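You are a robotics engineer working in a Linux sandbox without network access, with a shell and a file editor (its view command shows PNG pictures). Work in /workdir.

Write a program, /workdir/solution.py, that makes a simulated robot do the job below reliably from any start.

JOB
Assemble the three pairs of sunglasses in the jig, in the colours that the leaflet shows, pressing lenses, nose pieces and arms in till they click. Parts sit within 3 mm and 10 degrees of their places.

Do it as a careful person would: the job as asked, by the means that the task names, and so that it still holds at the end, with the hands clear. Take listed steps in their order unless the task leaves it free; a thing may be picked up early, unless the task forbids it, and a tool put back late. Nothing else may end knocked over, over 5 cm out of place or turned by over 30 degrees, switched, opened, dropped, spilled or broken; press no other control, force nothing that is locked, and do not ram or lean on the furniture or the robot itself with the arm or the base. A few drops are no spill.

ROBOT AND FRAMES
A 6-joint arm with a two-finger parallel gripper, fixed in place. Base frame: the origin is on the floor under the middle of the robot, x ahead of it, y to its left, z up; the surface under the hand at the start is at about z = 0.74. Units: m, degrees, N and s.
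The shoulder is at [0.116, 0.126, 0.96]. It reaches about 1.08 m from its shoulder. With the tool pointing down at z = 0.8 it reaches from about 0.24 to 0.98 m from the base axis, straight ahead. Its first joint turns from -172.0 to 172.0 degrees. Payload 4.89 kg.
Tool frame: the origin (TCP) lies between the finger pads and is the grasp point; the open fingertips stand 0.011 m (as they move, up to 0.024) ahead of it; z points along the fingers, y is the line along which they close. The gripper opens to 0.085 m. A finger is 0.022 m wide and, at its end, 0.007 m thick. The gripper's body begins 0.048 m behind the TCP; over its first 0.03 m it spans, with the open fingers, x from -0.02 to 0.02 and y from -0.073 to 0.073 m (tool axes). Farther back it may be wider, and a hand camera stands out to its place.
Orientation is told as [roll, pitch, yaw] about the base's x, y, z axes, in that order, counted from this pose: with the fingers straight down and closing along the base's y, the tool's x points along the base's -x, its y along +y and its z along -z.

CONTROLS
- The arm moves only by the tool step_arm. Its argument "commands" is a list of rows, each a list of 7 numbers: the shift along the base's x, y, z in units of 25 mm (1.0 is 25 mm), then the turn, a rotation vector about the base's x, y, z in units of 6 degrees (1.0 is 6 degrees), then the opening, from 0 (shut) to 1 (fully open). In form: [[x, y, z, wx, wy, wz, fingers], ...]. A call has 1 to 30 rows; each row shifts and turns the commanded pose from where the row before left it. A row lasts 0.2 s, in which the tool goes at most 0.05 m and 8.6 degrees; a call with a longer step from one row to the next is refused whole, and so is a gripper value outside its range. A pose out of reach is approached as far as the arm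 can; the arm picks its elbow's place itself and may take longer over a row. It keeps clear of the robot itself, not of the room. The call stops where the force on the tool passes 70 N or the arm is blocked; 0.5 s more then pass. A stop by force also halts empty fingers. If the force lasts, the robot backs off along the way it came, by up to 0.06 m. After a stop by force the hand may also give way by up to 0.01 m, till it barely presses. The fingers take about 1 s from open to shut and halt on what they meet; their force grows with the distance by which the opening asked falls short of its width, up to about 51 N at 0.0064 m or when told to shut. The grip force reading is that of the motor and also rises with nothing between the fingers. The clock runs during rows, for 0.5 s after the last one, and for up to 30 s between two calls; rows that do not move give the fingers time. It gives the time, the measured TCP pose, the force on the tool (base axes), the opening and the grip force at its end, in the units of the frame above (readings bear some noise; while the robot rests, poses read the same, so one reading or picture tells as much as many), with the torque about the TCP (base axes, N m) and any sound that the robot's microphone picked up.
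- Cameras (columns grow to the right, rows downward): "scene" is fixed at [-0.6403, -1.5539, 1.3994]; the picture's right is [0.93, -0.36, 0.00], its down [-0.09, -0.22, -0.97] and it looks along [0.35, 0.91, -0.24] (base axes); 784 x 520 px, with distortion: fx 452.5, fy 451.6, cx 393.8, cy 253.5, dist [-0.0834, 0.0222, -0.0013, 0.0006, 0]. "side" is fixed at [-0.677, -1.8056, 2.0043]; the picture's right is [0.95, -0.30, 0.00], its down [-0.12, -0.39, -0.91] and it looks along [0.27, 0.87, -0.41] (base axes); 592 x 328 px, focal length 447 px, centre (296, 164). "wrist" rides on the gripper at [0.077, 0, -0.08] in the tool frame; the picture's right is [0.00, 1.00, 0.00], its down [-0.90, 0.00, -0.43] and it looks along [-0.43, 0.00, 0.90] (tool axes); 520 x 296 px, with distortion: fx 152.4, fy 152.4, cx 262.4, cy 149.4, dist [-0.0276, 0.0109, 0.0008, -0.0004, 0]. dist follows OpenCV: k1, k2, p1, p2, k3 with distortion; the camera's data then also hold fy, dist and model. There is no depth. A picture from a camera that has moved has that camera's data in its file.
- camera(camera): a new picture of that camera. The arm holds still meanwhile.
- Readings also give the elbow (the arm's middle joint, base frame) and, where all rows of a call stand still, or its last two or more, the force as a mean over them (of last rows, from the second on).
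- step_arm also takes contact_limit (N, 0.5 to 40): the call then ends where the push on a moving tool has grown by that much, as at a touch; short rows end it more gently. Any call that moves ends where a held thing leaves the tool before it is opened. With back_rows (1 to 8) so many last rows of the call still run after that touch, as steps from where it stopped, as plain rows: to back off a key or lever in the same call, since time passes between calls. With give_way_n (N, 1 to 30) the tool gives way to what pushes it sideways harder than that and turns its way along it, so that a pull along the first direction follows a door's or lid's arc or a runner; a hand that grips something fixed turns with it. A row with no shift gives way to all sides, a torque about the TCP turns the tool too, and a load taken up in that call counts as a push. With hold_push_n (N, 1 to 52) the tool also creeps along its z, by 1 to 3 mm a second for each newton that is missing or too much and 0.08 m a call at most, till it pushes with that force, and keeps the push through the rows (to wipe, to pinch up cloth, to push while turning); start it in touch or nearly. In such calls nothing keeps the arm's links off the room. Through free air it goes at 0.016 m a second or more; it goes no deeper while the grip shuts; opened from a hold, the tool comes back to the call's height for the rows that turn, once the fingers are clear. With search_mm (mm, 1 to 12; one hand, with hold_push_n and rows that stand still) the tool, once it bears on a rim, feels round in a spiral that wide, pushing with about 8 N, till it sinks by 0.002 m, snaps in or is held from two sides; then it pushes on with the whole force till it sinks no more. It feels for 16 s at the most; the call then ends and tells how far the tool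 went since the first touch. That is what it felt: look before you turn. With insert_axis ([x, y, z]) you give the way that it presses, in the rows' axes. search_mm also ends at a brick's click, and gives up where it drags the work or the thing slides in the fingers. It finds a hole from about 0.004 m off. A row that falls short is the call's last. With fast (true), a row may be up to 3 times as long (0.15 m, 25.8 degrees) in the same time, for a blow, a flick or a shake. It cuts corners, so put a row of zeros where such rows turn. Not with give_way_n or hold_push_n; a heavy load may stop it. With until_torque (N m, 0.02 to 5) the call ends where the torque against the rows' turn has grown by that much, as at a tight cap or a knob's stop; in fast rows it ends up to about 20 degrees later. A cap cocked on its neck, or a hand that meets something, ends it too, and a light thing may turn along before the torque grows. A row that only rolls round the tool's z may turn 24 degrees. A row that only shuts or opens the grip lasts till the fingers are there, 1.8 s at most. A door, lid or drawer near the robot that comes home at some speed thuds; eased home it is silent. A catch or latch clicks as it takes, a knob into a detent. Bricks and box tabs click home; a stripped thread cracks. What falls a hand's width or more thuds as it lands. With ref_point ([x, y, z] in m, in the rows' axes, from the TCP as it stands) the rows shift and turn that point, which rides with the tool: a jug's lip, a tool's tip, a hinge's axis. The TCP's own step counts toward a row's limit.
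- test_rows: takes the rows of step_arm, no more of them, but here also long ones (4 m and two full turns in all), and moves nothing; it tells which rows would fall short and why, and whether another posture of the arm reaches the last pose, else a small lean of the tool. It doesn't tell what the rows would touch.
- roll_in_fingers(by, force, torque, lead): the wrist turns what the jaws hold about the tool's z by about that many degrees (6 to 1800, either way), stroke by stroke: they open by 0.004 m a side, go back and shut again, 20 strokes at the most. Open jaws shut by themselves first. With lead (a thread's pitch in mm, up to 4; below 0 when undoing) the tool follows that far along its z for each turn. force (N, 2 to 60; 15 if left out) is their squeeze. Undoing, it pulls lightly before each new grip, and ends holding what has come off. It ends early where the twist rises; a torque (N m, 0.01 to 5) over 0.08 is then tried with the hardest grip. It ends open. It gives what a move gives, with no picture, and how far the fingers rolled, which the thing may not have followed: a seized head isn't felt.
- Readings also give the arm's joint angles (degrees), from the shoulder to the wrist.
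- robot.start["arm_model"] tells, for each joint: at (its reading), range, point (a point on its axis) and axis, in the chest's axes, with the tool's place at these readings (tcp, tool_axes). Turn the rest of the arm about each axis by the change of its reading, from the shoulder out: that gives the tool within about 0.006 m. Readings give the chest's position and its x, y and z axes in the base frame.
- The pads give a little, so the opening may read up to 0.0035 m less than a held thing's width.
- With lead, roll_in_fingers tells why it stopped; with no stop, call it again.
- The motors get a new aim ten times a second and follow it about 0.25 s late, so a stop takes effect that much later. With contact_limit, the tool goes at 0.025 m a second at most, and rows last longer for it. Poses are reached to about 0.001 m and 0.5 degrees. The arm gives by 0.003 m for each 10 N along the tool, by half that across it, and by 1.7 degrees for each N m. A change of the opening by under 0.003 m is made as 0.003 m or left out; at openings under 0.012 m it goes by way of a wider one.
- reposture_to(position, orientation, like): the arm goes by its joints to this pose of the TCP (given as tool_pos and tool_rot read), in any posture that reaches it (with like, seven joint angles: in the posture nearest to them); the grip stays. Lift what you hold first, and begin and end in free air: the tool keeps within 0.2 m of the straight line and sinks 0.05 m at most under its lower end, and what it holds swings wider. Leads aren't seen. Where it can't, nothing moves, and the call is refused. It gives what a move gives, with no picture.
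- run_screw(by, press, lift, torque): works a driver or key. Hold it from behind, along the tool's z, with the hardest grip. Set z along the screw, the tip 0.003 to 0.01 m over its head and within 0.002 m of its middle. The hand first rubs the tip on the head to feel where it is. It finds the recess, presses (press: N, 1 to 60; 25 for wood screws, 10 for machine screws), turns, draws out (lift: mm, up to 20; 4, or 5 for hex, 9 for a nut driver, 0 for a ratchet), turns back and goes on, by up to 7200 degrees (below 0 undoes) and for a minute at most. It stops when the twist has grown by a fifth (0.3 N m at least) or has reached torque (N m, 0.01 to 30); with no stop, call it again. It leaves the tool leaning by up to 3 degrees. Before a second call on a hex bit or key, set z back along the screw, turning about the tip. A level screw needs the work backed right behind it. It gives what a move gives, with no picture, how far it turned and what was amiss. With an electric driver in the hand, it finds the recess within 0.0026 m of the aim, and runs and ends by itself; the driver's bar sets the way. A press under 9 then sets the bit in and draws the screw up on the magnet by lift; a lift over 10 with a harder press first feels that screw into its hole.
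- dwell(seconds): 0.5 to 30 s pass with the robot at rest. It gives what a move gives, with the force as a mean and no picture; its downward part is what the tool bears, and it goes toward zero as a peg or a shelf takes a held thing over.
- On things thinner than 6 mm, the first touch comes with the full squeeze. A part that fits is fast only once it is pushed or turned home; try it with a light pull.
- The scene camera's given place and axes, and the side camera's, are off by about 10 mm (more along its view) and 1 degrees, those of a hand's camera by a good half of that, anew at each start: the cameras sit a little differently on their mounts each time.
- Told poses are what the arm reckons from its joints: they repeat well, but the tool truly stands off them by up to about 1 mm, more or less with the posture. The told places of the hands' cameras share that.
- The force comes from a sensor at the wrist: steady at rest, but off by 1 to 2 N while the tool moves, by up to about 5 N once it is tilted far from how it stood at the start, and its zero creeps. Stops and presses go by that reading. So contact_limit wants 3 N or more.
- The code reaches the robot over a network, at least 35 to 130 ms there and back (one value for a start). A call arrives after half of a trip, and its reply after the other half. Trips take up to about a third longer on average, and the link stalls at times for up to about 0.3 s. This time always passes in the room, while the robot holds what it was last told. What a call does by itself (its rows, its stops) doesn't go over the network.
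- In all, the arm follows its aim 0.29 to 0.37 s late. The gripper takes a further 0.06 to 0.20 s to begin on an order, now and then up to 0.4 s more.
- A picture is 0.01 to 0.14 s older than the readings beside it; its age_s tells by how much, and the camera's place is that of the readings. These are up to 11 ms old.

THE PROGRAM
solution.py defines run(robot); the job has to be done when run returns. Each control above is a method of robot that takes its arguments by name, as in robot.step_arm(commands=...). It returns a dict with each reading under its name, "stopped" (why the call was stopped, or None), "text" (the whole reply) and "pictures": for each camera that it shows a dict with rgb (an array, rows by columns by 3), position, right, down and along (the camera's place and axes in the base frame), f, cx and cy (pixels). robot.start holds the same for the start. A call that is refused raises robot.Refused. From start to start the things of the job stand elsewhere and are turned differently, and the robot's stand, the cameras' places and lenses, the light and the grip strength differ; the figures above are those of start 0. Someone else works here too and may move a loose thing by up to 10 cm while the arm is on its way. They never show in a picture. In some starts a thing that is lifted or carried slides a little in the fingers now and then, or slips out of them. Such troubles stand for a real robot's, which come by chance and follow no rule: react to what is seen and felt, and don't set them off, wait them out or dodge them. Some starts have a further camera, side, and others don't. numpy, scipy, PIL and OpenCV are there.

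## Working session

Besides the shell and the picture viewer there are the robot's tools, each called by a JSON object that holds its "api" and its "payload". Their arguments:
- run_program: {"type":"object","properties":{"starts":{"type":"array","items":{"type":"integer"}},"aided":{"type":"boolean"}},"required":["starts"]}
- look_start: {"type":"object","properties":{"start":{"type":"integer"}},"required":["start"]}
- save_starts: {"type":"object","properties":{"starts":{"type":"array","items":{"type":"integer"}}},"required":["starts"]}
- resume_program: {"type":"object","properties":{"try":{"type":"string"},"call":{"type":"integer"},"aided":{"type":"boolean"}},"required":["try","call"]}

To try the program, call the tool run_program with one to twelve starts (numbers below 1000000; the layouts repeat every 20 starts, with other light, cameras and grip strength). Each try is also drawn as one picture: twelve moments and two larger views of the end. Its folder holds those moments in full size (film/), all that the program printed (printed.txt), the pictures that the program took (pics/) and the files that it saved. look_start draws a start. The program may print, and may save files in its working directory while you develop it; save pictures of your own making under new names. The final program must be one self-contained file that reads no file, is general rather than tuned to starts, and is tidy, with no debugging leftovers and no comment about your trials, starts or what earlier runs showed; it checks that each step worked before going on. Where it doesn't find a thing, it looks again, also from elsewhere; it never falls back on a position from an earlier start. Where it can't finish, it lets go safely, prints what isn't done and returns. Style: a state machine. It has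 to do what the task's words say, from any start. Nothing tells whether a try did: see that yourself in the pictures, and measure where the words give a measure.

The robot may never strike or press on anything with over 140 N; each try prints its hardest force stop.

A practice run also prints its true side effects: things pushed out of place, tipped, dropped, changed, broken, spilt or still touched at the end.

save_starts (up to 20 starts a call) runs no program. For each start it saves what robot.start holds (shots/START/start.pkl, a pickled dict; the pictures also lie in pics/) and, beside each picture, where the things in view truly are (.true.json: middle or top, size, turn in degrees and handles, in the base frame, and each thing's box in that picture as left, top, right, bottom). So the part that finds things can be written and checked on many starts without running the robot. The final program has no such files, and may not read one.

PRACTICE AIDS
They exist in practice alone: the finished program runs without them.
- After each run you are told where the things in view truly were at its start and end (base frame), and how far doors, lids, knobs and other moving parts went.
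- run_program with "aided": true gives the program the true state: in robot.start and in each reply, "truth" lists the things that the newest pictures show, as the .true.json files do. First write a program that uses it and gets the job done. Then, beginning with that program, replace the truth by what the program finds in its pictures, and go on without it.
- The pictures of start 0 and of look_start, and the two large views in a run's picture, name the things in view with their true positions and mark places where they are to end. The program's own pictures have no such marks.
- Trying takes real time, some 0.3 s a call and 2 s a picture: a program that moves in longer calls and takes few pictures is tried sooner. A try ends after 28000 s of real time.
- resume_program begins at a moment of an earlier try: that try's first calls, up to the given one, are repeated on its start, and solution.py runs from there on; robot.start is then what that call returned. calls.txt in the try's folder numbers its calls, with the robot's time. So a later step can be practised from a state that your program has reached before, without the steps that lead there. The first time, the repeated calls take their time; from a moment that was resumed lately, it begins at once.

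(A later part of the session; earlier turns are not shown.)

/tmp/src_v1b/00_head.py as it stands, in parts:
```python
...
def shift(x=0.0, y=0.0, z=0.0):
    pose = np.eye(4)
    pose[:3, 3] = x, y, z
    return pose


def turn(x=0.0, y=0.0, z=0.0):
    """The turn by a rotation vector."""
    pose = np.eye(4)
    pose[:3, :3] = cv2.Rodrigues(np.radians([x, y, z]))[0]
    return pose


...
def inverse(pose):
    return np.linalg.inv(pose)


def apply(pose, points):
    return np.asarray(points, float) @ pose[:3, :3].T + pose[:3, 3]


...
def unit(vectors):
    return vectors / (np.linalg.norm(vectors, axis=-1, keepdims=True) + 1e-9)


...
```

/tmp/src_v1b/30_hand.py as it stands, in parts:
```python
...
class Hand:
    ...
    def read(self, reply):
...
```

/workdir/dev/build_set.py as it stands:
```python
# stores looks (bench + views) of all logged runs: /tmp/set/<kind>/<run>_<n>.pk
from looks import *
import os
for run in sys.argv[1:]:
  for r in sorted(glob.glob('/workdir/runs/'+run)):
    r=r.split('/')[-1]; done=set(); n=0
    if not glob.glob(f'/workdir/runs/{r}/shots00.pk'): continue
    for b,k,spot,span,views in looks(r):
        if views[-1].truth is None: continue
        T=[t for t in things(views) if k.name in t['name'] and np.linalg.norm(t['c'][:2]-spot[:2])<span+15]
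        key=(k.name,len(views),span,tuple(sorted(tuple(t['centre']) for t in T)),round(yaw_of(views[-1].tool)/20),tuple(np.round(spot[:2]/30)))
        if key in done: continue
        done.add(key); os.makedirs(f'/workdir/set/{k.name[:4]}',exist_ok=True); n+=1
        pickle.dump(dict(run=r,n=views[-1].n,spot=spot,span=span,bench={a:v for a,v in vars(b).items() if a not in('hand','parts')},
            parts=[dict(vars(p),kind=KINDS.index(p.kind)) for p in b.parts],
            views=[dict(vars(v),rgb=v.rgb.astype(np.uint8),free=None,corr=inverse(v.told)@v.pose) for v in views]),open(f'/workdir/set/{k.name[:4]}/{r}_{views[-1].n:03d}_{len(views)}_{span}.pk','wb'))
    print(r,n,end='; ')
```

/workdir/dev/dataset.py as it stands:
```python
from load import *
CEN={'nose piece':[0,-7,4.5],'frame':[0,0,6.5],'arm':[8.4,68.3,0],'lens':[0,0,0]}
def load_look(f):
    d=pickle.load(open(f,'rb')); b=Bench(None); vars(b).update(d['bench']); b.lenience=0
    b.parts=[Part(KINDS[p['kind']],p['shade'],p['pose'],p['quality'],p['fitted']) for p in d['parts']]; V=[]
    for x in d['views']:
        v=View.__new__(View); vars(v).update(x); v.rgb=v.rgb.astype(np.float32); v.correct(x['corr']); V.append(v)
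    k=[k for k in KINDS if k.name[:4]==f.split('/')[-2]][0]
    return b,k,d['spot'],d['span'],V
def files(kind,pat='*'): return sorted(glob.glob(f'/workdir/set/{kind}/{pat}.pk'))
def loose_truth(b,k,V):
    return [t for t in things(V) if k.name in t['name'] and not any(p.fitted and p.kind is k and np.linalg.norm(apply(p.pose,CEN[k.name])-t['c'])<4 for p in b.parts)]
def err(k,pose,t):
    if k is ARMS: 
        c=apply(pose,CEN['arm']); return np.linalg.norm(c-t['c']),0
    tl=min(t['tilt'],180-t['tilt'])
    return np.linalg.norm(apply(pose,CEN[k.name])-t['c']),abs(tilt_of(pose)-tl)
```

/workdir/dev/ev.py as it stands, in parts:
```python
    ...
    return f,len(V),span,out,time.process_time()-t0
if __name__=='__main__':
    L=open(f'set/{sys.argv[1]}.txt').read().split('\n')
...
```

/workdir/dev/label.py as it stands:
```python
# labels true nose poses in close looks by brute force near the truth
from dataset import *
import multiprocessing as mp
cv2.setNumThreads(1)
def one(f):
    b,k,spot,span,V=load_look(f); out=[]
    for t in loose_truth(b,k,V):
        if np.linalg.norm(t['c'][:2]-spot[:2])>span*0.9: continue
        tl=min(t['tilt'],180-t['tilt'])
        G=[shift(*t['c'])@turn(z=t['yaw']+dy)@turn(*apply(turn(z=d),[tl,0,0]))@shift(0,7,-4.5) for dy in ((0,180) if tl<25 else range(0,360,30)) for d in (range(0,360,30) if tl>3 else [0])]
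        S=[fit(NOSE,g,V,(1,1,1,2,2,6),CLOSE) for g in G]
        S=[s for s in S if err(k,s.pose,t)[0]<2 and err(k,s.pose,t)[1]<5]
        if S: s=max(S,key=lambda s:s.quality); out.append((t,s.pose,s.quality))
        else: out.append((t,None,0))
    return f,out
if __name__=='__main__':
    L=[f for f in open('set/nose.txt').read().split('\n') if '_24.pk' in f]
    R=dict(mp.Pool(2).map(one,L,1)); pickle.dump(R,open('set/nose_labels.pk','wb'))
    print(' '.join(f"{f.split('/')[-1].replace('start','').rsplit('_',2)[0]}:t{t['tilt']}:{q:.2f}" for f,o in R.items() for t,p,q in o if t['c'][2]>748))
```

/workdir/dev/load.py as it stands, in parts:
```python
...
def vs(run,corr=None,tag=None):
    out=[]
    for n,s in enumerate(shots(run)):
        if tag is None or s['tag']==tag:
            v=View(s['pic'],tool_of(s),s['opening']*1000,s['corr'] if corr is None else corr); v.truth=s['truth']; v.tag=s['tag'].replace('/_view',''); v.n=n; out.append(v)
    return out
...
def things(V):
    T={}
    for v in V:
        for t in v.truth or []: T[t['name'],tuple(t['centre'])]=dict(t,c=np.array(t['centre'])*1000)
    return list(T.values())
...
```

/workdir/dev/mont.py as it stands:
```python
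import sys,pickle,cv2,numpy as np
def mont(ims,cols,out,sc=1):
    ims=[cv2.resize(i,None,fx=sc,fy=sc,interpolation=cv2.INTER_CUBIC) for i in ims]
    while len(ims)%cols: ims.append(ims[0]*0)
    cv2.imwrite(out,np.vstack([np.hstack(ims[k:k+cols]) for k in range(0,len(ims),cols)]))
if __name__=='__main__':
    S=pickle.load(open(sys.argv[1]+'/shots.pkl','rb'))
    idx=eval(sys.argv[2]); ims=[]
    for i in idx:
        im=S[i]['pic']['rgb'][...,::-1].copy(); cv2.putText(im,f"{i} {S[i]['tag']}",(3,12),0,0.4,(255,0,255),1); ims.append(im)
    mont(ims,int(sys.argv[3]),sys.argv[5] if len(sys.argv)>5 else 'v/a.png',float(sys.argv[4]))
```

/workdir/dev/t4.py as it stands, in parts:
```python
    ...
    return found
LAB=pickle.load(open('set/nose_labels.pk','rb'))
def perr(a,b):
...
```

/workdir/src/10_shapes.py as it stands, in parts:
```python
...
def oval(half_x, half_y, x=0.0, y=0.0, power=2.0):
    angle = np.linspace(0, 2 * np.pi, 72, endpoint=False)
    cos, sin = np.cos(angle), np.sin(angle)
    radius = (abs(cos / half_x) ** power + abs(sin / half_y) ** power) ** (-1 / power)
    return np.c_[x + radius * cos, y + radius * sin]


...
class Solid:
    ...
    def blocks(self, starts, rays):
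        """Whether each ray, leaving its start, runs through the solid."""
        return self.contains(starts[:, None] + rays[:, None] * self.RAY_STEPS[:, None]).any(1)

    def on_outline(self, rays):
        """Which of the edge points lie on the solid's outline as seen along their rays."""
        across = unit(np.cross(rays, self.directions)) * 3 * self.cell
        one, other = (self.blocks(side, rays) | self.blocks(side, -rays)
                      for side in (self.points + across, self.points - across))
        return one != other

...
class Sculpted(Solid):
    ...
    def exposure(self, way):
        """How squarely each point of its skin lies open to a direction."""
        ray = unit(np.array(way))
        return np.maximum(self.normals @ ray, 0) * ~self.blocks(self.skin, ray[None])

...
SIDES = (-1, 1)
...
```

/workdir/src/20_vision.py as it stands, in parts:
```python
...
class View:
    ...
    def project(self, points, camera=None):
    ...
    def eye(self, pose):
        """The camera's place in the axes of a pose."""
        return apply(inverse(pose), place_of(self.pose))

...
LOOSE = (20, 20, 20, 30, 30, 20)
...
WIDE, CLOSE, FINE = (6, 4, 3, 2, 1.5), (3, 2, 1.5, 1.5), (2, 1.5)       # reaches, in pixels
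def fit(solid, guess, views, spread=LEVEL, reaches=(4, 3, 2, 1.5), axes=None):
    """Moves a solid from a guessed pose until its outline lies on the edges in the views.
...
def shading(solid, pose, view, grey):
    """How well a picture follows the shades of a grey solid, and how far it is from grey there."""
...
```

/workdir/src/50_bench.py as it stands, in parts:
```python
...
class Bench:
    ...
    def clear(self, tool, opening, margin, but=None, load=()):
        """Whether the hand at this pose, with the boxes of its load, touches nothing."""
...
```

```bash
cd /workdir && awk '/^\[17[4-9][0-9]s/{p=1} p' runs/041_start43/log.txt | grep -v "choose\|recover" | cut -c1-175 | head -135
```

```text
[1752s c968] plan nose piece of pair 3
[1752s c968] rake nose piece of pair 3
   grip 0.0 -> 0.0 29.2N [629.9 -50.4 818.4] y20.0 t20.0 [ 0.2 -0.2 -0.3]
   feel True [607.7 -72.2 791.3] y-134.8 t0.3 [ 0.3  0.7 -0.1] miss [-91.3  -2.7  12.4]
[1778s c974] locate nose piece of pair 2
   look #93 nose piece [579.5 -62.3 761.3] 24 
       [6.3 6.3 6.3] q0.49 [582.3 -69.7 755.5] y159.4 t55.7 | true-est [ 0.4 -0.3 -0.5] y-171.0 t58
[1792s c983] plan nose piece of pair 2
   grip [18.5 -4.  18.4] y90.0 t52.9 9.0 23.0 0 False True take [583.7 -76.1 781.1] y-110.6 t20.9
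[1792s c983] pick nose piece of pair 2
   fit pick nose #94 q0.54 [582.5 -69.2 755.5] y159.5 t55.7 d[0.2 0.5 0. ] r[-0.  -0.   0.1] | true-est [ 0.2 -0.8 -0.5] y-171.0 t58
   feel True [584.3 -75.8 780.9] y-110.7 t21.2 [0.  0.8 0.9] miss [-26.6   1.9   3.6]
   grip 0.0 -> 9.2 40.7N [584.1 -75.9 781.2] y-110.7 t21.2 [-1.5  0.2  4.1]
[1810s c990] gauge nose piece of pair 2
[1810s c990] set_aside nose piece of pair 2
   feel False [627.3 233.5 765.7] y0.1 t42.3 [0.4 1.  0.9] miss [ 17.  317.9 -11.1]
[1825s c995] locate nose piece of pair 2
   look #97 nose piece [624.2 149.6 744.3] 24 
       [5.4 5.4 5.3] q0.55 [617.6 149.2 739.8] y91.7 t0.1 | true-est [ 0.4 -0.5 -0.3] y-89.0 t180
[1837s c1004] plan nose piece of pair 2
   grip [-0. -4. 27.] y-90.0 t0.0 12.4 23.4 2.8 True False take [621.6 149.4 766.8] y1.7 t0.1
[1837s c1004] pick nose piece of pair 2
   fit pick nose #98 q0.60 [617.6 149.3 739.8] y91.6 t0.1 d[-0.1  0.1  0. ] r[-0.   0.  -0.2] | true-est [ 0.4 -0.5 -0.3] y-89.0 t180
   feel False [621.3 149.3 767. ] y1.7 t0.1 [ 0.4  0.3 -0.3] miss [  7.2 218.9 -11.9]
   grip 0.0 -> 12.0 40.9N [621.3 149.2 767. ] y1.7 t0.1 [ 0.1  0.4 -0.5]
[1854s c1011] gauge nose piece of pair 2
   fit sight_held nose #99 q0.44 [617.6 148.8 768. ] y91.2 t0.1 d[ 0.3 -0.4 -0. ] r[ 0.  -0.  -0.4] | true-est [0.4 0.  0.5] y-89.0 t180
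[1854s c1012] align nose piece of pair 2
   fit align frame #100 q0.68 [604.6 -69.8 750.5] y-90.5 t0.0 d[0.  0.6 0. ] r[ 0.   0.  -0.7] | true-est [ 0.4 -0.2 -0. ] y-91.0 t0
[1863s c1016] set_in nose piece of pair 2
   feel True [610.5 -70.3 786.6] y-180.0 t0.4 [ 0.3  0.5 -0.3] miss [-0.6  0.2  4.4]
   push (5, 12) None [610.5 -70.6 781.6] y-180.0 t0.4 peak [0.4 2.9 7.1] miss [-0.6 -0.1 -0.6] 
   push (21.0, np.float64(-0.018758893366475626)) None [610.5 -70.6 781.6] y-180.0 t0.4 peak [0. 0. 0.] miss [-0.6 -0.1 -0.6] 
[1882s c1032] review nose piece of pair 2
   lies #103 [ 0.  -0.5] 4.4 | true-est [0.3 0.9 0.5] y90.0 t180
[1898s c1041] press nose piece of pair 2
   grip 0.0 -> 0.0 33.2N [629.8 -89.4 814.2] y-59.9 t19.9 [0.5 0.3 0. ]
   feel True [614.2 -70.  787.9] y-0.6 t0.2 [-0.3  0.5 -0.1] miss [-0.5 -0.2  9. ]
   push (36, 5, ()) None [613.4 -69.4 787.6] y-0.6 t0.2 peak [-3.6  1.9 37.8] miss [-1.3  0.4  8.7] 
[1920s c1055] review nose piece of pair 2
   SETBACK it doesn't lie in its seat
[1933s c1066] locate nose piece of pair 2
   look #109 nose piece [608.3 -71.1 759.1] 24 
       [5.4 5.4 5.3] q0.44 [614.9 -70.5 754.5] y-89.5 t0.2 | true-est [ 0.1 -0.4  1. ] y90.0 t180
[1948s c1075] plan nose piece of pair 2
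   grip [-0. -4. 27.] y90.0 t0.0 12.4 23.4 2.8 False False take [610.8 -70.5 781.5] y0.5 t0.2
[1948s c1075] pick nose piece of pair 2
   fit pick nose #110 q0.46 [614.7 -70.8 754.5] y-89.2 t0.2 d[-0.2 -0.2  0. ] r[-0.   0.   0.3] | true-est [ 0.3 -0.2  1. ] y90.0 t180
   feel False [611.  -69.6 782. ] y0.5 t0.2 [-0.2  0.7  0. ] miss [-3.6  0.2  3.1]
   grip 0.0 -> 12.0 41.1N [610.9 -69.6 782.1] y0.5 t0.2 [0.1 0.2 0.2]
[1965s c1082] gauge nose piece of pair 2
[1965s c1082] set_aside nose piece of pair 2
   feel True [627.4 150.2 767.1] y-0.0 t0.1 [ 0.2  0.5 -0.2] miss [ 16.5 220.2 -15.5]
[1976s c1087] locate nose piece of pair 2
   look #113 nose piece [504.2 149.4 744.3] 24 
       [4.9 4.8 4.7] q0.76 [503.5 156.3 739.7] y-0.9 t0.1 | true-est [ 0.6 -0.4  0.8] y-1.0 t0
[1989s c1096] plan nose piece of pair 2
   grip [-0. -4. 27.] y90.0 t0.0 12.4 23.4 2.8 True False take [503.5 152.4 766.7] y89.1 t0.1
[1989s c1096] pick nose piece of pair 2
   fit pick nose #114 q0.76 [503.4 156.4 739.7] y-0.9 t0.1 d[-0.1  0.1  0. ] r[-0.  -0.   0.1] | true-est [ 0.7 -0.4  0.8] y-1.0 t0
   feel False [504.  151.7 767. ] y89.0 t0.3 [ 0.1  0.9 -0.3] miss [-110.7  221.5  -11.9]
   grip 0.0 -> 12.4 40.7N [504.  151.7 766.9] y89.0 t0.3 [-0.1  0.9  0. ]
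[2010s c1103] gauge nose piece of pair 2
   fit sight_held nose #115 q0.58 [503.8 155.7 768.2] y-0.9 t0.1 d[-0.3 -0.6  0. ] r[ 0.1  0.  -0. ] | true-est [0.3 0.3 0.3] y-1.0 t0
[2010s c1104] align nose piece of pair 2
   fit align frame #116 q0.67 [604.8 -69.7 750.5] y-90.3 t0.0 d[0.1 0.7 0. ] r[ 0.   0.  -0.4] | true-est [ 0.2 -0.3 -0. ] y-90.0 t0
[2015s c1107] set_in nose piece of pair 2
   feel True [611.7 -71.  787.3] y-0.4 t0.1 [ 0.   0.5 -0.7] miss [ 1.2 -1.1  5.1]
   push (5, 12) None [611.7 -71.  786.8] y-0.4 t0.5 peak [-1.   0.6  4.8] miss [ 0.9 -1.   4.6] 
   feel True [611.  -70.4 785.9] y-0.4 t0.4 [0.7 0.6 0.1] miss [ 0.3 -0.4  3.7]
   push (5, 12) None [611.1 -70.2 783.3] y-0.4 t0.4 peak [-1.3  1.   7.2] miss [ 0.4 -0.2  1.1] 
   !! heard: snap [610.7 -70.2 781.7] y-0.3 t0.3 [-2.4  1.2 19.8] 12.4
   push (21.0, np.float64(1.660517633529571)) None [610.7 -70.2 781.8] y-0.4 t0.5 peak [-2.4  1.2 19.8] miss [-0.1 -0.2 -0.4] 
[2044s c1132] check nose piece of pair 2
[2044s c1132] locate nose piece of pair 1
   look #119 nose piece [624.2 149.6 744.3] 24 
       [4.2 4.1 3.9] q0.49 [631.6 150.2 739.7] y-90.6 t0.1 | true-est [ 0.4 -0.3 -0.2] y90.0 t180
[2057s c1141] plan nose piece of pair 1
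   grip [-0. -4. 27.] y90.0 t0.0 12.4 23.4 2.8 True False take [627.5 150.3 766.7] y-0.6 t0.1
[2057s c1141] pick nose piece of pair 1
   fit pick nose #120 q0.53 [631.4 150.2 739.7] y-90.3 t0.1 d[-0.2  0.   0. ] r[-0.   0.   0.3] | true-est [ 0.7 -0.3 -0.2] y90.0 t180
   feel False [627.1 151.1 767.3] y-0.4 t0.2 [-0.2  0.2 -0.3] miss [ 97.1 221.6 -11.6]
   grip 0.0 -> 12.0 41.0N [627.1 151.2 767.3] y-0.4 t0.2 [-0.1  0.2 -0.7]
[2074s c1148] gauge nose piece of pair 1
   fit sight_held nose #121 q0.53 [631.9 152.  768. ] y-90.3 t0.2 d[ 0.5  0.9 -0. ] r[-0. -0.  0.] | true-est [ 0.2 -1.1  0.5] y90.0 t180
[2074s c1149] align nose piece of pair 1
   fit align frame #122 q0.67 [520.8 -70.6 750.5] y-89.6 t0.0 d[ 1.2 -0.   0. ] r[0.  0.  0.3] | true-est [-0.8 -0.4 -0. ] y-90.0 t0
[2079s c1153] set_in nose piece of pair 1
   feel True [526.  -71.  782.3] y0.1 t0.6 [ 0.2  0.  -0.5] miss [-0.3  0.4 -0.4]
   push (5, 12) None [526.  -71.  782.3] y0.1 t0.6 peak [-0.9  0.4  5.2] miss [-0.3  0.4 -0.4] 
   push (21.0, np.float64(0.24021086337243103)) None [526.1 -71.  782.3] y0.1 t0.6 peak [-3.3  2.4 26.2] miss [-0.2  0.4 -0.4] 
[2095s c1166] review nose piece of pair 1
   SETBACK it doesn't lie in its seat
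[2109s c1177] locate nose piece of pair 1
   look #128 nose piece [523.7 -70.2 760. ] 24
   SETBACK it is no longer where it was
[2132s c1188] search nose piece of pair 1
   look #130 nose piece [523.7 -70.2 760. ] 130 
       [7.  7.1 7.2] q0.55 [515.4 -73.4 759.6] y86.6 t89.4 | true-est [ 0.3 -1.7  0.8] y90.0 t180 
       [10.3 10.5 10.5] q0.39 [480.1 -91.6 755.5] y1.0 t89.8 | true-est [38.3 27.5  3.6] y90.0 t180
   look #133 nose piece [522.3 -69.3 759.2] 24
   look #136 nose piece [484.7 -98.1 756.4] 24
   look #139 nose piece [520.6 -36.6 750.5] 130 
       [4.5 4.5 4.5] q0.51 [530.1 -70.8 755.1] y-88.6 t0.0 | true-est [-0.1 -0.   0.4] y90.0 t180
   look #142 nose piece [523.4 -71.  759.6] 24
   look #145 nose piece [ 521.  -104.6  750.5] 130 
       [4.2 4.  3.9] q0.42 [530.2 -70.9 754.7] y-96.1 t0.1 | true-est [-0.2 -0.8  0.8] y90.0 t180
   look #148 nose piece [523.6 -70.2 759.2] 24
   look #149 nose piece [454.6 -30.7 739.8] 130 
       [8.3 8.4 8.4] q0.59 [530.8 -71.7 755. ] y-89.3 t0.1 | true-est [-0.8  0.7  0.5] y90.0 t180
   look #152 nose piece [524.2 -71.7 759.5] 24
   look #155 nose piece [ 604.6 -103.7  750.5] 130
   look #158 nose piece [605.  -35.7 750.5] 130 
       [5.  4.9 4.8] q0.39 [531.4 -66.  756.6] y-92.4 t86.9 | true-est [-1.3 -0.8  2.2] y90.0 t180
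   look #161 nose piece [524.7 -70.3 757.7] 24
   look #162 nose piece [624.6 -30.4 739.8] 130 
       [10.5 10.5 10.7] q0.62 [530.8 -71.5 755. ] y-85.5 t0.0 | true-est [-0.8  1.   0.5] y90.0 t180 
       [7.3 7.4 7.6] q0.38 [668.3 -69.4 756.4] y85.3 t77.2 | true-est [-66.2  -4.5  -0.8] y-90.0 t0
   look #165 nose piece [524.1 -72.  759.5] 24
   look #168 nose piece [673.9 -65.4 760.7] 24
   look #169 nose piece [ 454.9 -210.7  739.8] 130
   look #172 nose piece [ 688.8 -103.5  750.5] 130
   look #175 nose piece [688.9 -35.5 750.5] 130
   look #176 nose piece [ 624.9 -210.4  739.8] 130
   look #177 nose piece [604.2 129.6 739.8] 130
   look #178 nose piece [604.2 129.6 739.8] 130
   look #179 nose piece [604.2 129.6 739.8] 130
   look #180 nose piece [454.2 149.3 739.8] 130
   look #181 nose piece [624.2 149.6 739.8] 130
   look #182 nose piece [794.6 -30.1 739.8] 130
   look #183 nose piece [ 794.9 -210.1  739.8] 130 
       [11.2 11.4 11.6] q0.70 [ 729.3 -119.5  755.5] y179.8 t89.7 | true-est [-116.9   42.5    3.6] y-90.0 t0
   look #186 nose piece [ 724.9 -112.9  756.3] 24
   look #187 nose piece [ 455.3 -390.7  739.8] 130
   look #188 nose piece [ 625.3 -390.4  739.8] 130
```

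```bash
cd /workdir && cat > dev/t8.py <<'E'
from load import *
V=vs('041_start43'); ims=[]
for idx,c in (((95,96,97,98,99),(624,149)),((117,118,119,120,121),(624,149)),((111,112,113,114,115),(504,149))):
    for i in idx:
        v=V[i]; t=min([t for t in things([v]) if 'nose' in t['name']],key=lambda t:np.linalg.norm(t['c'][:2]-c))
        u=v.project(t['c']); half=20; k=125/half
        ims.append(cv2.warpAffine(v.rgb[...,::-1].clip(0,255).astype(np.uint8),np.array([[k,0,125-k*u[0]],[0,k,125-k*u[1]]]),(250,250),flags=cv2.INTER_LANCZOS4))
    print({k:t[k] for k in t if k!='c'})
mont(ims,5,'v/a.png',1)
E
PYTHONPATH=$PYTHONPATH:dev python dev/t8.py
```

```text
{'name': 'nose piece', 'centre': [0.625, 0.149, 0.773], 'size': [0.012, 0.026, 0.009], 'yaw': -89.0, 'tilt': 180, 'foot_top_z': [0.768, 0.777]}
{'name': 'nose piece', 'centre': [0.625, 0.151, 0.773], 'size': [0.012, 0.026, 0.009], 'yaw': 90.0, 'tilt': 180, 'foot_top_z': [0.768, 0.777]}
{'name': 'nose piece', 'centre': [0.504, 0.149, 0.773], 'size': [0.012, 0.026, 0.009], 'yaw': -1.0, 'tilt': 0, 'foot_top_z': [0.768, 0.777]}
```

View /workdir/v/a.png

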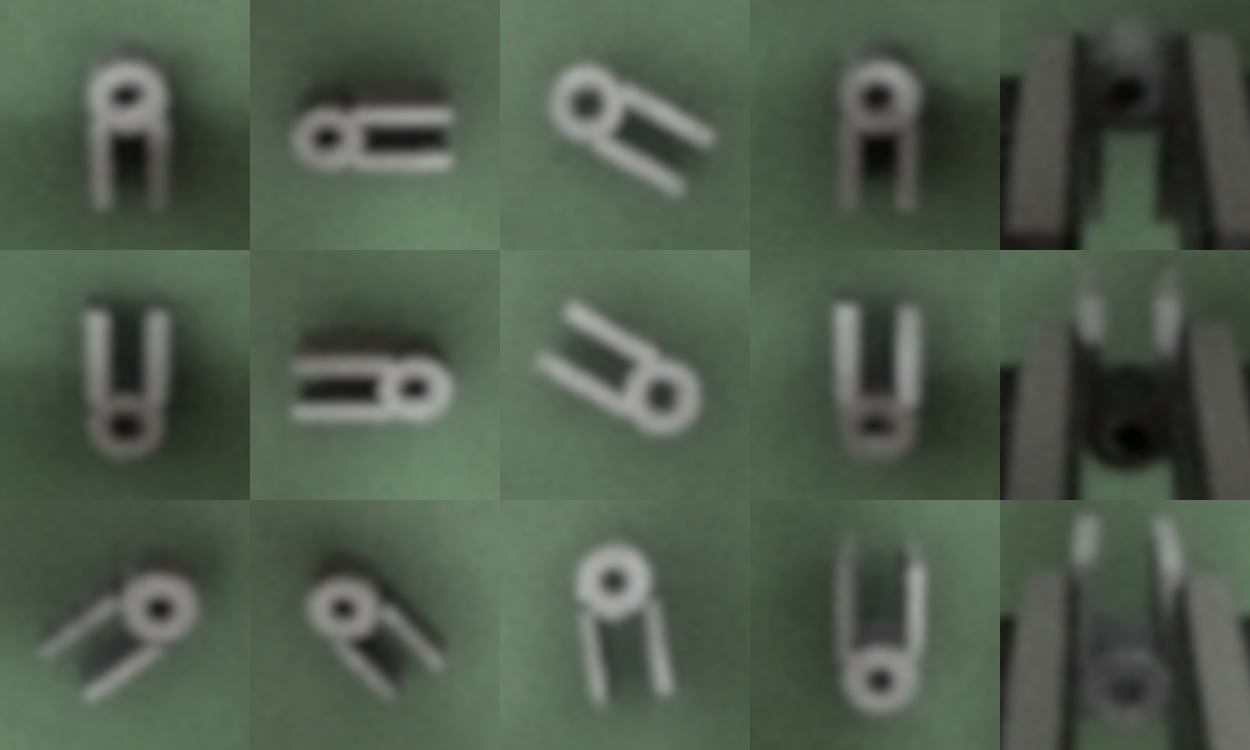

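```bash
cd /workdir && export OMP_NUM_THREADS=1 OPENBLAS_NUM_THREADS=1 PYTHONPATH=$PYTHONPATH:dev; cat dev/looks.py; python dev/build_set.py '04[12]_*'; cat > dev/t8.py <<'E'
from dataset import *
L=open('set/nose.txt').read().split('\n')
new=[f for f in files('nose','04[12]_*') if f not in L]
import collections
keep=[];c=collections.Counter()
for f in new:
    b,k,spot,span,V=load_look(f); T=[t for t in loose_truth(b,k,V) if np.linalg.norm(t['c'][:2]-spot[:2])<span*0.9]
    key=(span,tuple((round(t['tilt']/20),*np.round(t['c'][:2]/40).tolist()) for t in T)); c[key]+=1
    if c[key]<=(5 if T else 8): keep.append(f)
print(len(new),len(keep)); open('set/nose.txt','w').write('\n'.join(L+keep))
E
python dev/t8.py; python dev/label.py | tr ' ' '\n' | grep "^04[12]" | tr '\n' ' '
```

```text
# replays the looks of a run: yields (bench, kind, spot, span, views)
from load import *
import re
def looks(run):
    run=glob.glob(f'/workdir/runs/{run}')[0].split('/')[-1]
    S=shots(run); call=0; last=-1; A=None; Ac=None
    for l in open(f'/workdir/runs/{run}/log.txt'):
        m=re.match(r'\[\d+s c(\d+)\]',l)
        if m: call=int(m[1])
        m=re.match(r'   look #(\d+) ([a-z ]+) \[(.*?)\] (\d+)',l)
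        if m:
            n=int(m[1]); kind=[k for k in KINDS if k.name==m[2]][0]; i=n
            while i-1>last and S[i-1]['tag']==S[n]['tag']: i-=1
            last=n
            if Ac!=call: A=machine(run,call); Ac=call
            V=[]
            for k in range(i,n+1):
                s=S[k]; v=View(s['pic'],tool_of(s),s['opening']*1000,s['corr']); v.truth=s['truth']; v.n=k; V.append(v)
            if A.bench.board is None: vars(A.bench).update({k:v for k,v in states(run)[-1]['bench'].items() if k in('board','rack','leaflet')})
            yield A.bench,kind,np.array(m[3].split(),float),int(m[4]),V
CEN={'nose piece':[0,-7,4.5],'frame':[0,0,6.5],'arm':[8.4,68.3,0],'lens':[0,0,0]}
def truth_of(kind,pose,V):
    T=[t for t in things(V) if kind.name in t['name']]; c=apply(pose,CEN[kind.name])
    return min([(np.linalg.norm(t['c']-c),t['name'],t['tilt']) for t in T],default=(999,'',0))
041_start43 113; 042_start41 34; 147 75
041_43_004:t87:0.67 041_43_007:t0:0.63 041_43_010:t180:0.62 041_43_013:t180:0.58 041_43_017:t0:0.43 041_43_025:t87:0.54 041_43_029:t87:0.72 041_43_033:t87:0.67 041_43_037:t87:0.62 041_43_093:t58:0.58 041_43_109:t180:0.56 041_43_128:t180:0.49 041_43_133:t180:0.54 041_43_327:t180:0.57 042_41_004:t19:0.73 042_41_007:t90:0.65 042_41_020:t30:0.73 042_41_026:t19:0.76 042_41_030:t30:0.76 042_41_043:t90:0.68 042_41_046:t90:0.70 042_41_052:t90:0.69 042_41_061:t90:0.70 042_41_064:t90:0.68 042_41_067:t90:0.69 042_41_070:t90:0.70 042_41_082:t91:0.62 
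```

```bash
cd /workdir && export OMP_NUM_THREADS=1 OPENBLAS_NUM_THREADS=1 PYTHONPATH=$PYTHONPATH:dev; cat > dev/t9.py <<'E'
from dataset import *
from scipy.optimize import minimize
import multiprocessing as mp
cv2.setNumThreads(1)
LAB=pickle.load(open('set/nose_labels.pk','rb'))
def nm(f): return f.split('/')[-1].replace('start','').rsplit('_',2)[0]
class N(Sculpted):
    cell=0.1; middle=np.array([0,-7,4.5])
    def __init__(s,R,r,rb,x,th,tilt,splay,y0,y1,z0,z1):
        s.R,s.r,s.rb=R,r,rb; s.half=np.array([th/2,(y1-y0)/2,(z1-z0)/2])
        s.pads=[shift(k*x,(y0+y1)/2,(z0+z1)/2)@turn(z=k*splay)@turn(y=k*tilt) for k in SIDES]; s.inv=[inverse(p) for p in s.pads]
        P,D,C=[],[],[]
        for rad,z,n in ((R,0,44),(R,9,44),(r,9,18),(rb,0,18)):
            a=np.linspace(0,2*np.pi,n,endpoint=False); P.append(np.c_[rad*np.cos(a),rad*np.sin(a),0*a+z]); D.append(np.c_[-np.sin(a),np.cos(a),0*a]); C+=[1]*n
        for T in s.pads:
            for ax,n in ((0,2),(1,19),(2,11)):
                for u,v in itertools.product(SIDES,SIDES):
                    q=np.roll(np.c_[(np.arange(n)+.5)/n*2-1,np.full(n,u),np.full(n,v)],ax,1); q=q[q[:,1]<1]; P.append(apply(T,q*s.half)); D.append(np.tile(T[:3,ax],(len(q),1))); C+=[1]*len(q)
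        ribs=np.array([(x,y,z) for x,y in oval(R,R)[:37:6] for z in np.arange(.4,9,.8)]); P.append(ribs); D.append(0*ribs+[0,0,1]); C+=[0]*len(ribs)
        s.points,s.directions,s.crisp=np.vstack(P),np.vstack(D),np.array(C,bool); s.memo={}
    def contains(s,p):
        rad=np.hypot(p[...,0],p[...,1]); z=p[...,2]
        out=(rad<s.R)&(rad>np.maximum(s.r,s.rb-z))&(z>0)&(z<9)
        for T in s.inv: out|=(abs(apply(T,p))<s.half).all(-1)
        return out
    def edges_along(s,way):
        if way not in SHOWN:
            rays = unit(np.array([way]))
            creases = s.crisp & ~s.blocks(s.points + 5 * s.cell * rays, rays)
            SHOWN[way] = (s.on_outline(rays) | creases) & (abs(s.directions @ rays[0]) < 0.75)
        return s.points[SHOWN[way]],s.directions[SHOWN[way]]
SHOWN={}
FLIP=shift(z=9)@turn(y=180)
DATA=[]
for f,o in LAB.items():
    for t,p,q in o:
        if p is not None and q>0.55 and abs(t['tilt']-90)>15: DATA.append((nm(f),load_look(f)[4],p@FLIP if t['tilt']>90 else p,t))
up=[d for d in DATA if d[3]['tilt']<90]; down=[d for d in DATA if d[3]['tilt']>90]
USE=down+[d for d in up if d[3]['tilt']>10][::2]+[d for d in up if d[3]['tilt']<=10][::3]
def score(v): m=N(*v); return np.mean([fit(m,p,V,(1,1,1,2,2,3),(1.5,1.5)).quality for _,V,p,_ in USE])
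if __name__=='__main__':
    print(len(up),len(down),len(USE))
    v=np.array([5.7,2.3,2.7,4.7,2.0,6,1,-19,-4,0.2,8.8]); step=np.array([.2,.2,.2,.2,.3,3,1.5,.4,.8,.4,.4])
    for it in range(6):
        SHOWN.clear(); s0=score(v)
        for k in range(len(v)):
            e=np.eye(len(v))[k]*step; a,b=score(v-e),score(v+e); den=2*s0-a-b
            v=v+e*(np.clip((b-a)/2/den,-1,1) if den>0 else np.sign(b-a)); s0=score(v)
        print(round(s0,4),v,flush=True)
E
time python dev/t9.py
```

```text
70 12 38
0.7626 [  5.76   2.1    2.5    4.8    2.3    4.7   -0.15 -19.4   -4.8   -0.2    9.2 ]
0.7788 [  5.75   1.96   2.3    4.8    2.6    4.41  -0.08 -19.59  -5.2   -0.6    9.13]
0.783 [  5.74   1.93   2.1    4.79   2.77   4.32  -0.19 -19.45  -5.66  -0.56   9.16]
0.7818 [  5.75   1.92   2.07   4.78   2.79   4.24  -0.05 -19.42  -5.83  -0.47   9.15]
0.7809 [  5.75   1.93   2.09   4.79   2.79   4.24  -0.07 -19.43  -5.98  -0.44   9.14]
0.7802 [  5.76   1.92   2.07   4.79   2.8    4.28   0.02 -19.44  -5.81  -0.48   9.13]
real	1m33.661s
user	1m29.773s
sys	0m0.700s
```

```bash
cd /workdir && export OMP_NUM_THREADS=1 OPENBLAS_NUM_THREADS=1 PYTHONPATH=$PYTHONPATH:dev; cat > dev/t8.py <<'E'
from t9 import *
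def skin(self):
        ranges = [np.arange(-7.2,7.3,.6),np.arange(-21,7,.9),np.arange(-1.35,10.4,.9)]
        grid = np.stack(np.meshgrid(*ranges, indexing="ij"), -1)
        grid=grid+np.random.default_rng(0).uniform(-.3,.3,grid.shape[1:3])[None,...,None]*[1,0,0]
        inside = self.contains(grid)
        inward = np.stack(np.gradient(ndimage.gaussian_filter(1.0 * inside, 0.8)), -1)
        skin = ndimage.binary_dilation(inside) & ~inside
        self.skin, self.normals = grid[skin], -unit(inward[skin])
        self.openness = np.array([self.exposure(way) for way in self.ALL_ROUND]).T
EDGE=[(nm(f),load_look(f)[4],p,t) for f,o in LAB.items() for t,p,q in o if p is not None and abs(t['tilt']-90)<=15]
for v in ([5.75,2.1,2.3,4.8,2.6,4.4,0,-19.4,-5,0,9],[5.75,2.1,2.6,4.8,2.4,7,0,-19.4,-5,0,9],[5.75,2.1,2.1,4.8,2.4,7,0,-19.4,-5,0,9]):
    SHOWN.clear(); m=N(*v); skin(m); print(v)
    for name,X in (('up',up),('down',down),('edge',EDGE)):
        d=[]
        for n,V,p,t in X:
            a,b=[fit(m,g,V,LOOSE,CLOSE) for g in (p,p@FLIP)]
            sa,sb=[np.mean([shading(m,s.pose,w,100)[0] for w in V]) for s in (a,b)]
            d.append((a.quality,a.quality-b.quality,sa-sb))
        d=np.array(d); print(name,d[:,0].mean().round(2),'dq',np.sort(d[:,1])[:8] if name!='edge' else d[:,1],np.median(d[:,1]).round(3),'ds',np.sort(d[:,2])[:5] if name!='edge' else d[:,2],np.median(d[:,2]).round(3))
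print([n for n,*_ in EDGE])
E
python dev/t8.py
```

```text
[5.75, 2.1, 2.3, 4.8, 2.6, 4.4, 0, -19.4, -5, 0, 9]
up 0.79 dq [-0.    0.01  0.02  0.03  0.04  0.04  0.05  0.05] 0.12 ds [-0.12 -0.08 -0.06 -0.06 -0.06] 0.167
down 0.74 dq [-0.06  0.01  0.06  0.07  0.1   0.1   0.1   0.11] 0.1 ds [-0.    0.03  0.03  0.04  0.07] 0.082
edge 0.71 dq [ 0.01 -0.01  0.   -0.    0.01  0.05  0.    0.05  0.   -0.01  0.    0.01  0.01 -0.02  0.02  0.    0.    0.01  0.    0.01  0.   -0.   -0.01  0.01  0.01  0.01 -0.02 -0.
 -0.01  0.   -0.01] 0.002 ds [ 0.03  0.01  0.03 -0.03  0.11 -0.05  0.03  0.19  0.06  0.01  0.06 -0.05  0.05  0.02 -0.02  0.08  0.05  0.02 -0.01  0.04  0.07 -0.01  0.02  0.    0.08 -0.    0.02 -0.
  0.02 -0.03 -0.01] 0.017
[5.75, 2.1, 2.6, 4.8, 2.4, 7, 0, -19.4, -5, 0, 9]
up 0.79 dq [-0.    0.    0.01  0.02  0.03  0.04  0.05  0.06] 0.125 ds [-0.19 -0.15 -0.04 -0.04 -0.02] 0.246
down 0.7 dq [-0.07  0.    0.05  0.05  0.08  0.08  0.08  0.09] 0.082 ds [-0.02 -0.    0.03  0.08  0.08] 0.125
edge 0.7 dq [ 0.02 -0.03  0.01  0.01  0.01  0.05  0.    0.04 -0.   -0.   -0.    0.    0.02 -0.02  0.03  0.    0.    0.01  0.01  0.03  0.01 -0.02 -0.07  0.    0.03  0.02 -0.02 -0.
 -0.05 -0.   -0.02] 0.003 ds [ 0.06 -0.04  0.03 -0.01  0.15  0.04  0.    0.19  0.01  0.    0.02 -0.1   0.09  0.    0.04  0.07  0.11  0.08  0.04  0.03  0.12  0.12 -0.01  0.05  0.02 -0.02  0.04 -0.05
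 -0.03 -0.06  0.05] 0.035
[5.75, 2.1, 2.1, 4.8, 2.4, 7, 0, -19.4, -5, 0, 9]
up 0.78 dq [-0.01 -0.    0.    0.01  0.02  0.02  0.03  0.04] 0.094 ds [-0.17 -0.14 -0.03 -0.02 -0.02] 0.227
down 0.71 dq [-0.08  0.01  0.05  0.07  0.08  0.09  0.1   0.11] 0.09 ds [0.05 0.05 0.07 0.09 0.1 ] 0.141
edge 0.7 dq [ 0.02 -0.03  0.01  0.    0.01  0.05  0.    0.04  0.   -0.01 -0.    0.    0.02 -0.03  0.04  0.   -0.    0.    0.01  0.02  0.01 -0.02 -0.07  0.    0.03  0.02 -0.02 -0.
 -0.06 -0.01 -0.02] 0.003 ds [ 0.03 -0.    0.03 -0.02  0.21  0.02  0.01  0.18  0.02 -0.01  0.03 -0.1   0.07  0.03  0.04  0.06  0.09  0.08  0.04  0.02  0.13  0.12  0.01  0.06 -0.09 -0.01  0.05 -0.06
 -0.01 -0.05  0.06] 0.027
['040_41_164', '040_41_167', '040_42_145', '040_42_148', '040_43_150', '040_43_153', '041_43_004', '041_43_025', '041_43_029', '041_43_033', '041_43_037', '041_43_311', '042_41_007', '042_41_043', '042_41_046', '042_41_052', '042_41_061', '042_41_064', '042_41_067', '042_41_070', '042_41_082', '042_41_101', '042_41_105', '042_41_109', '042_41_113', '042_41_117', '042_41_121', '042_41_125', '042_41_129', '042_41_137', '042_41_141']
```

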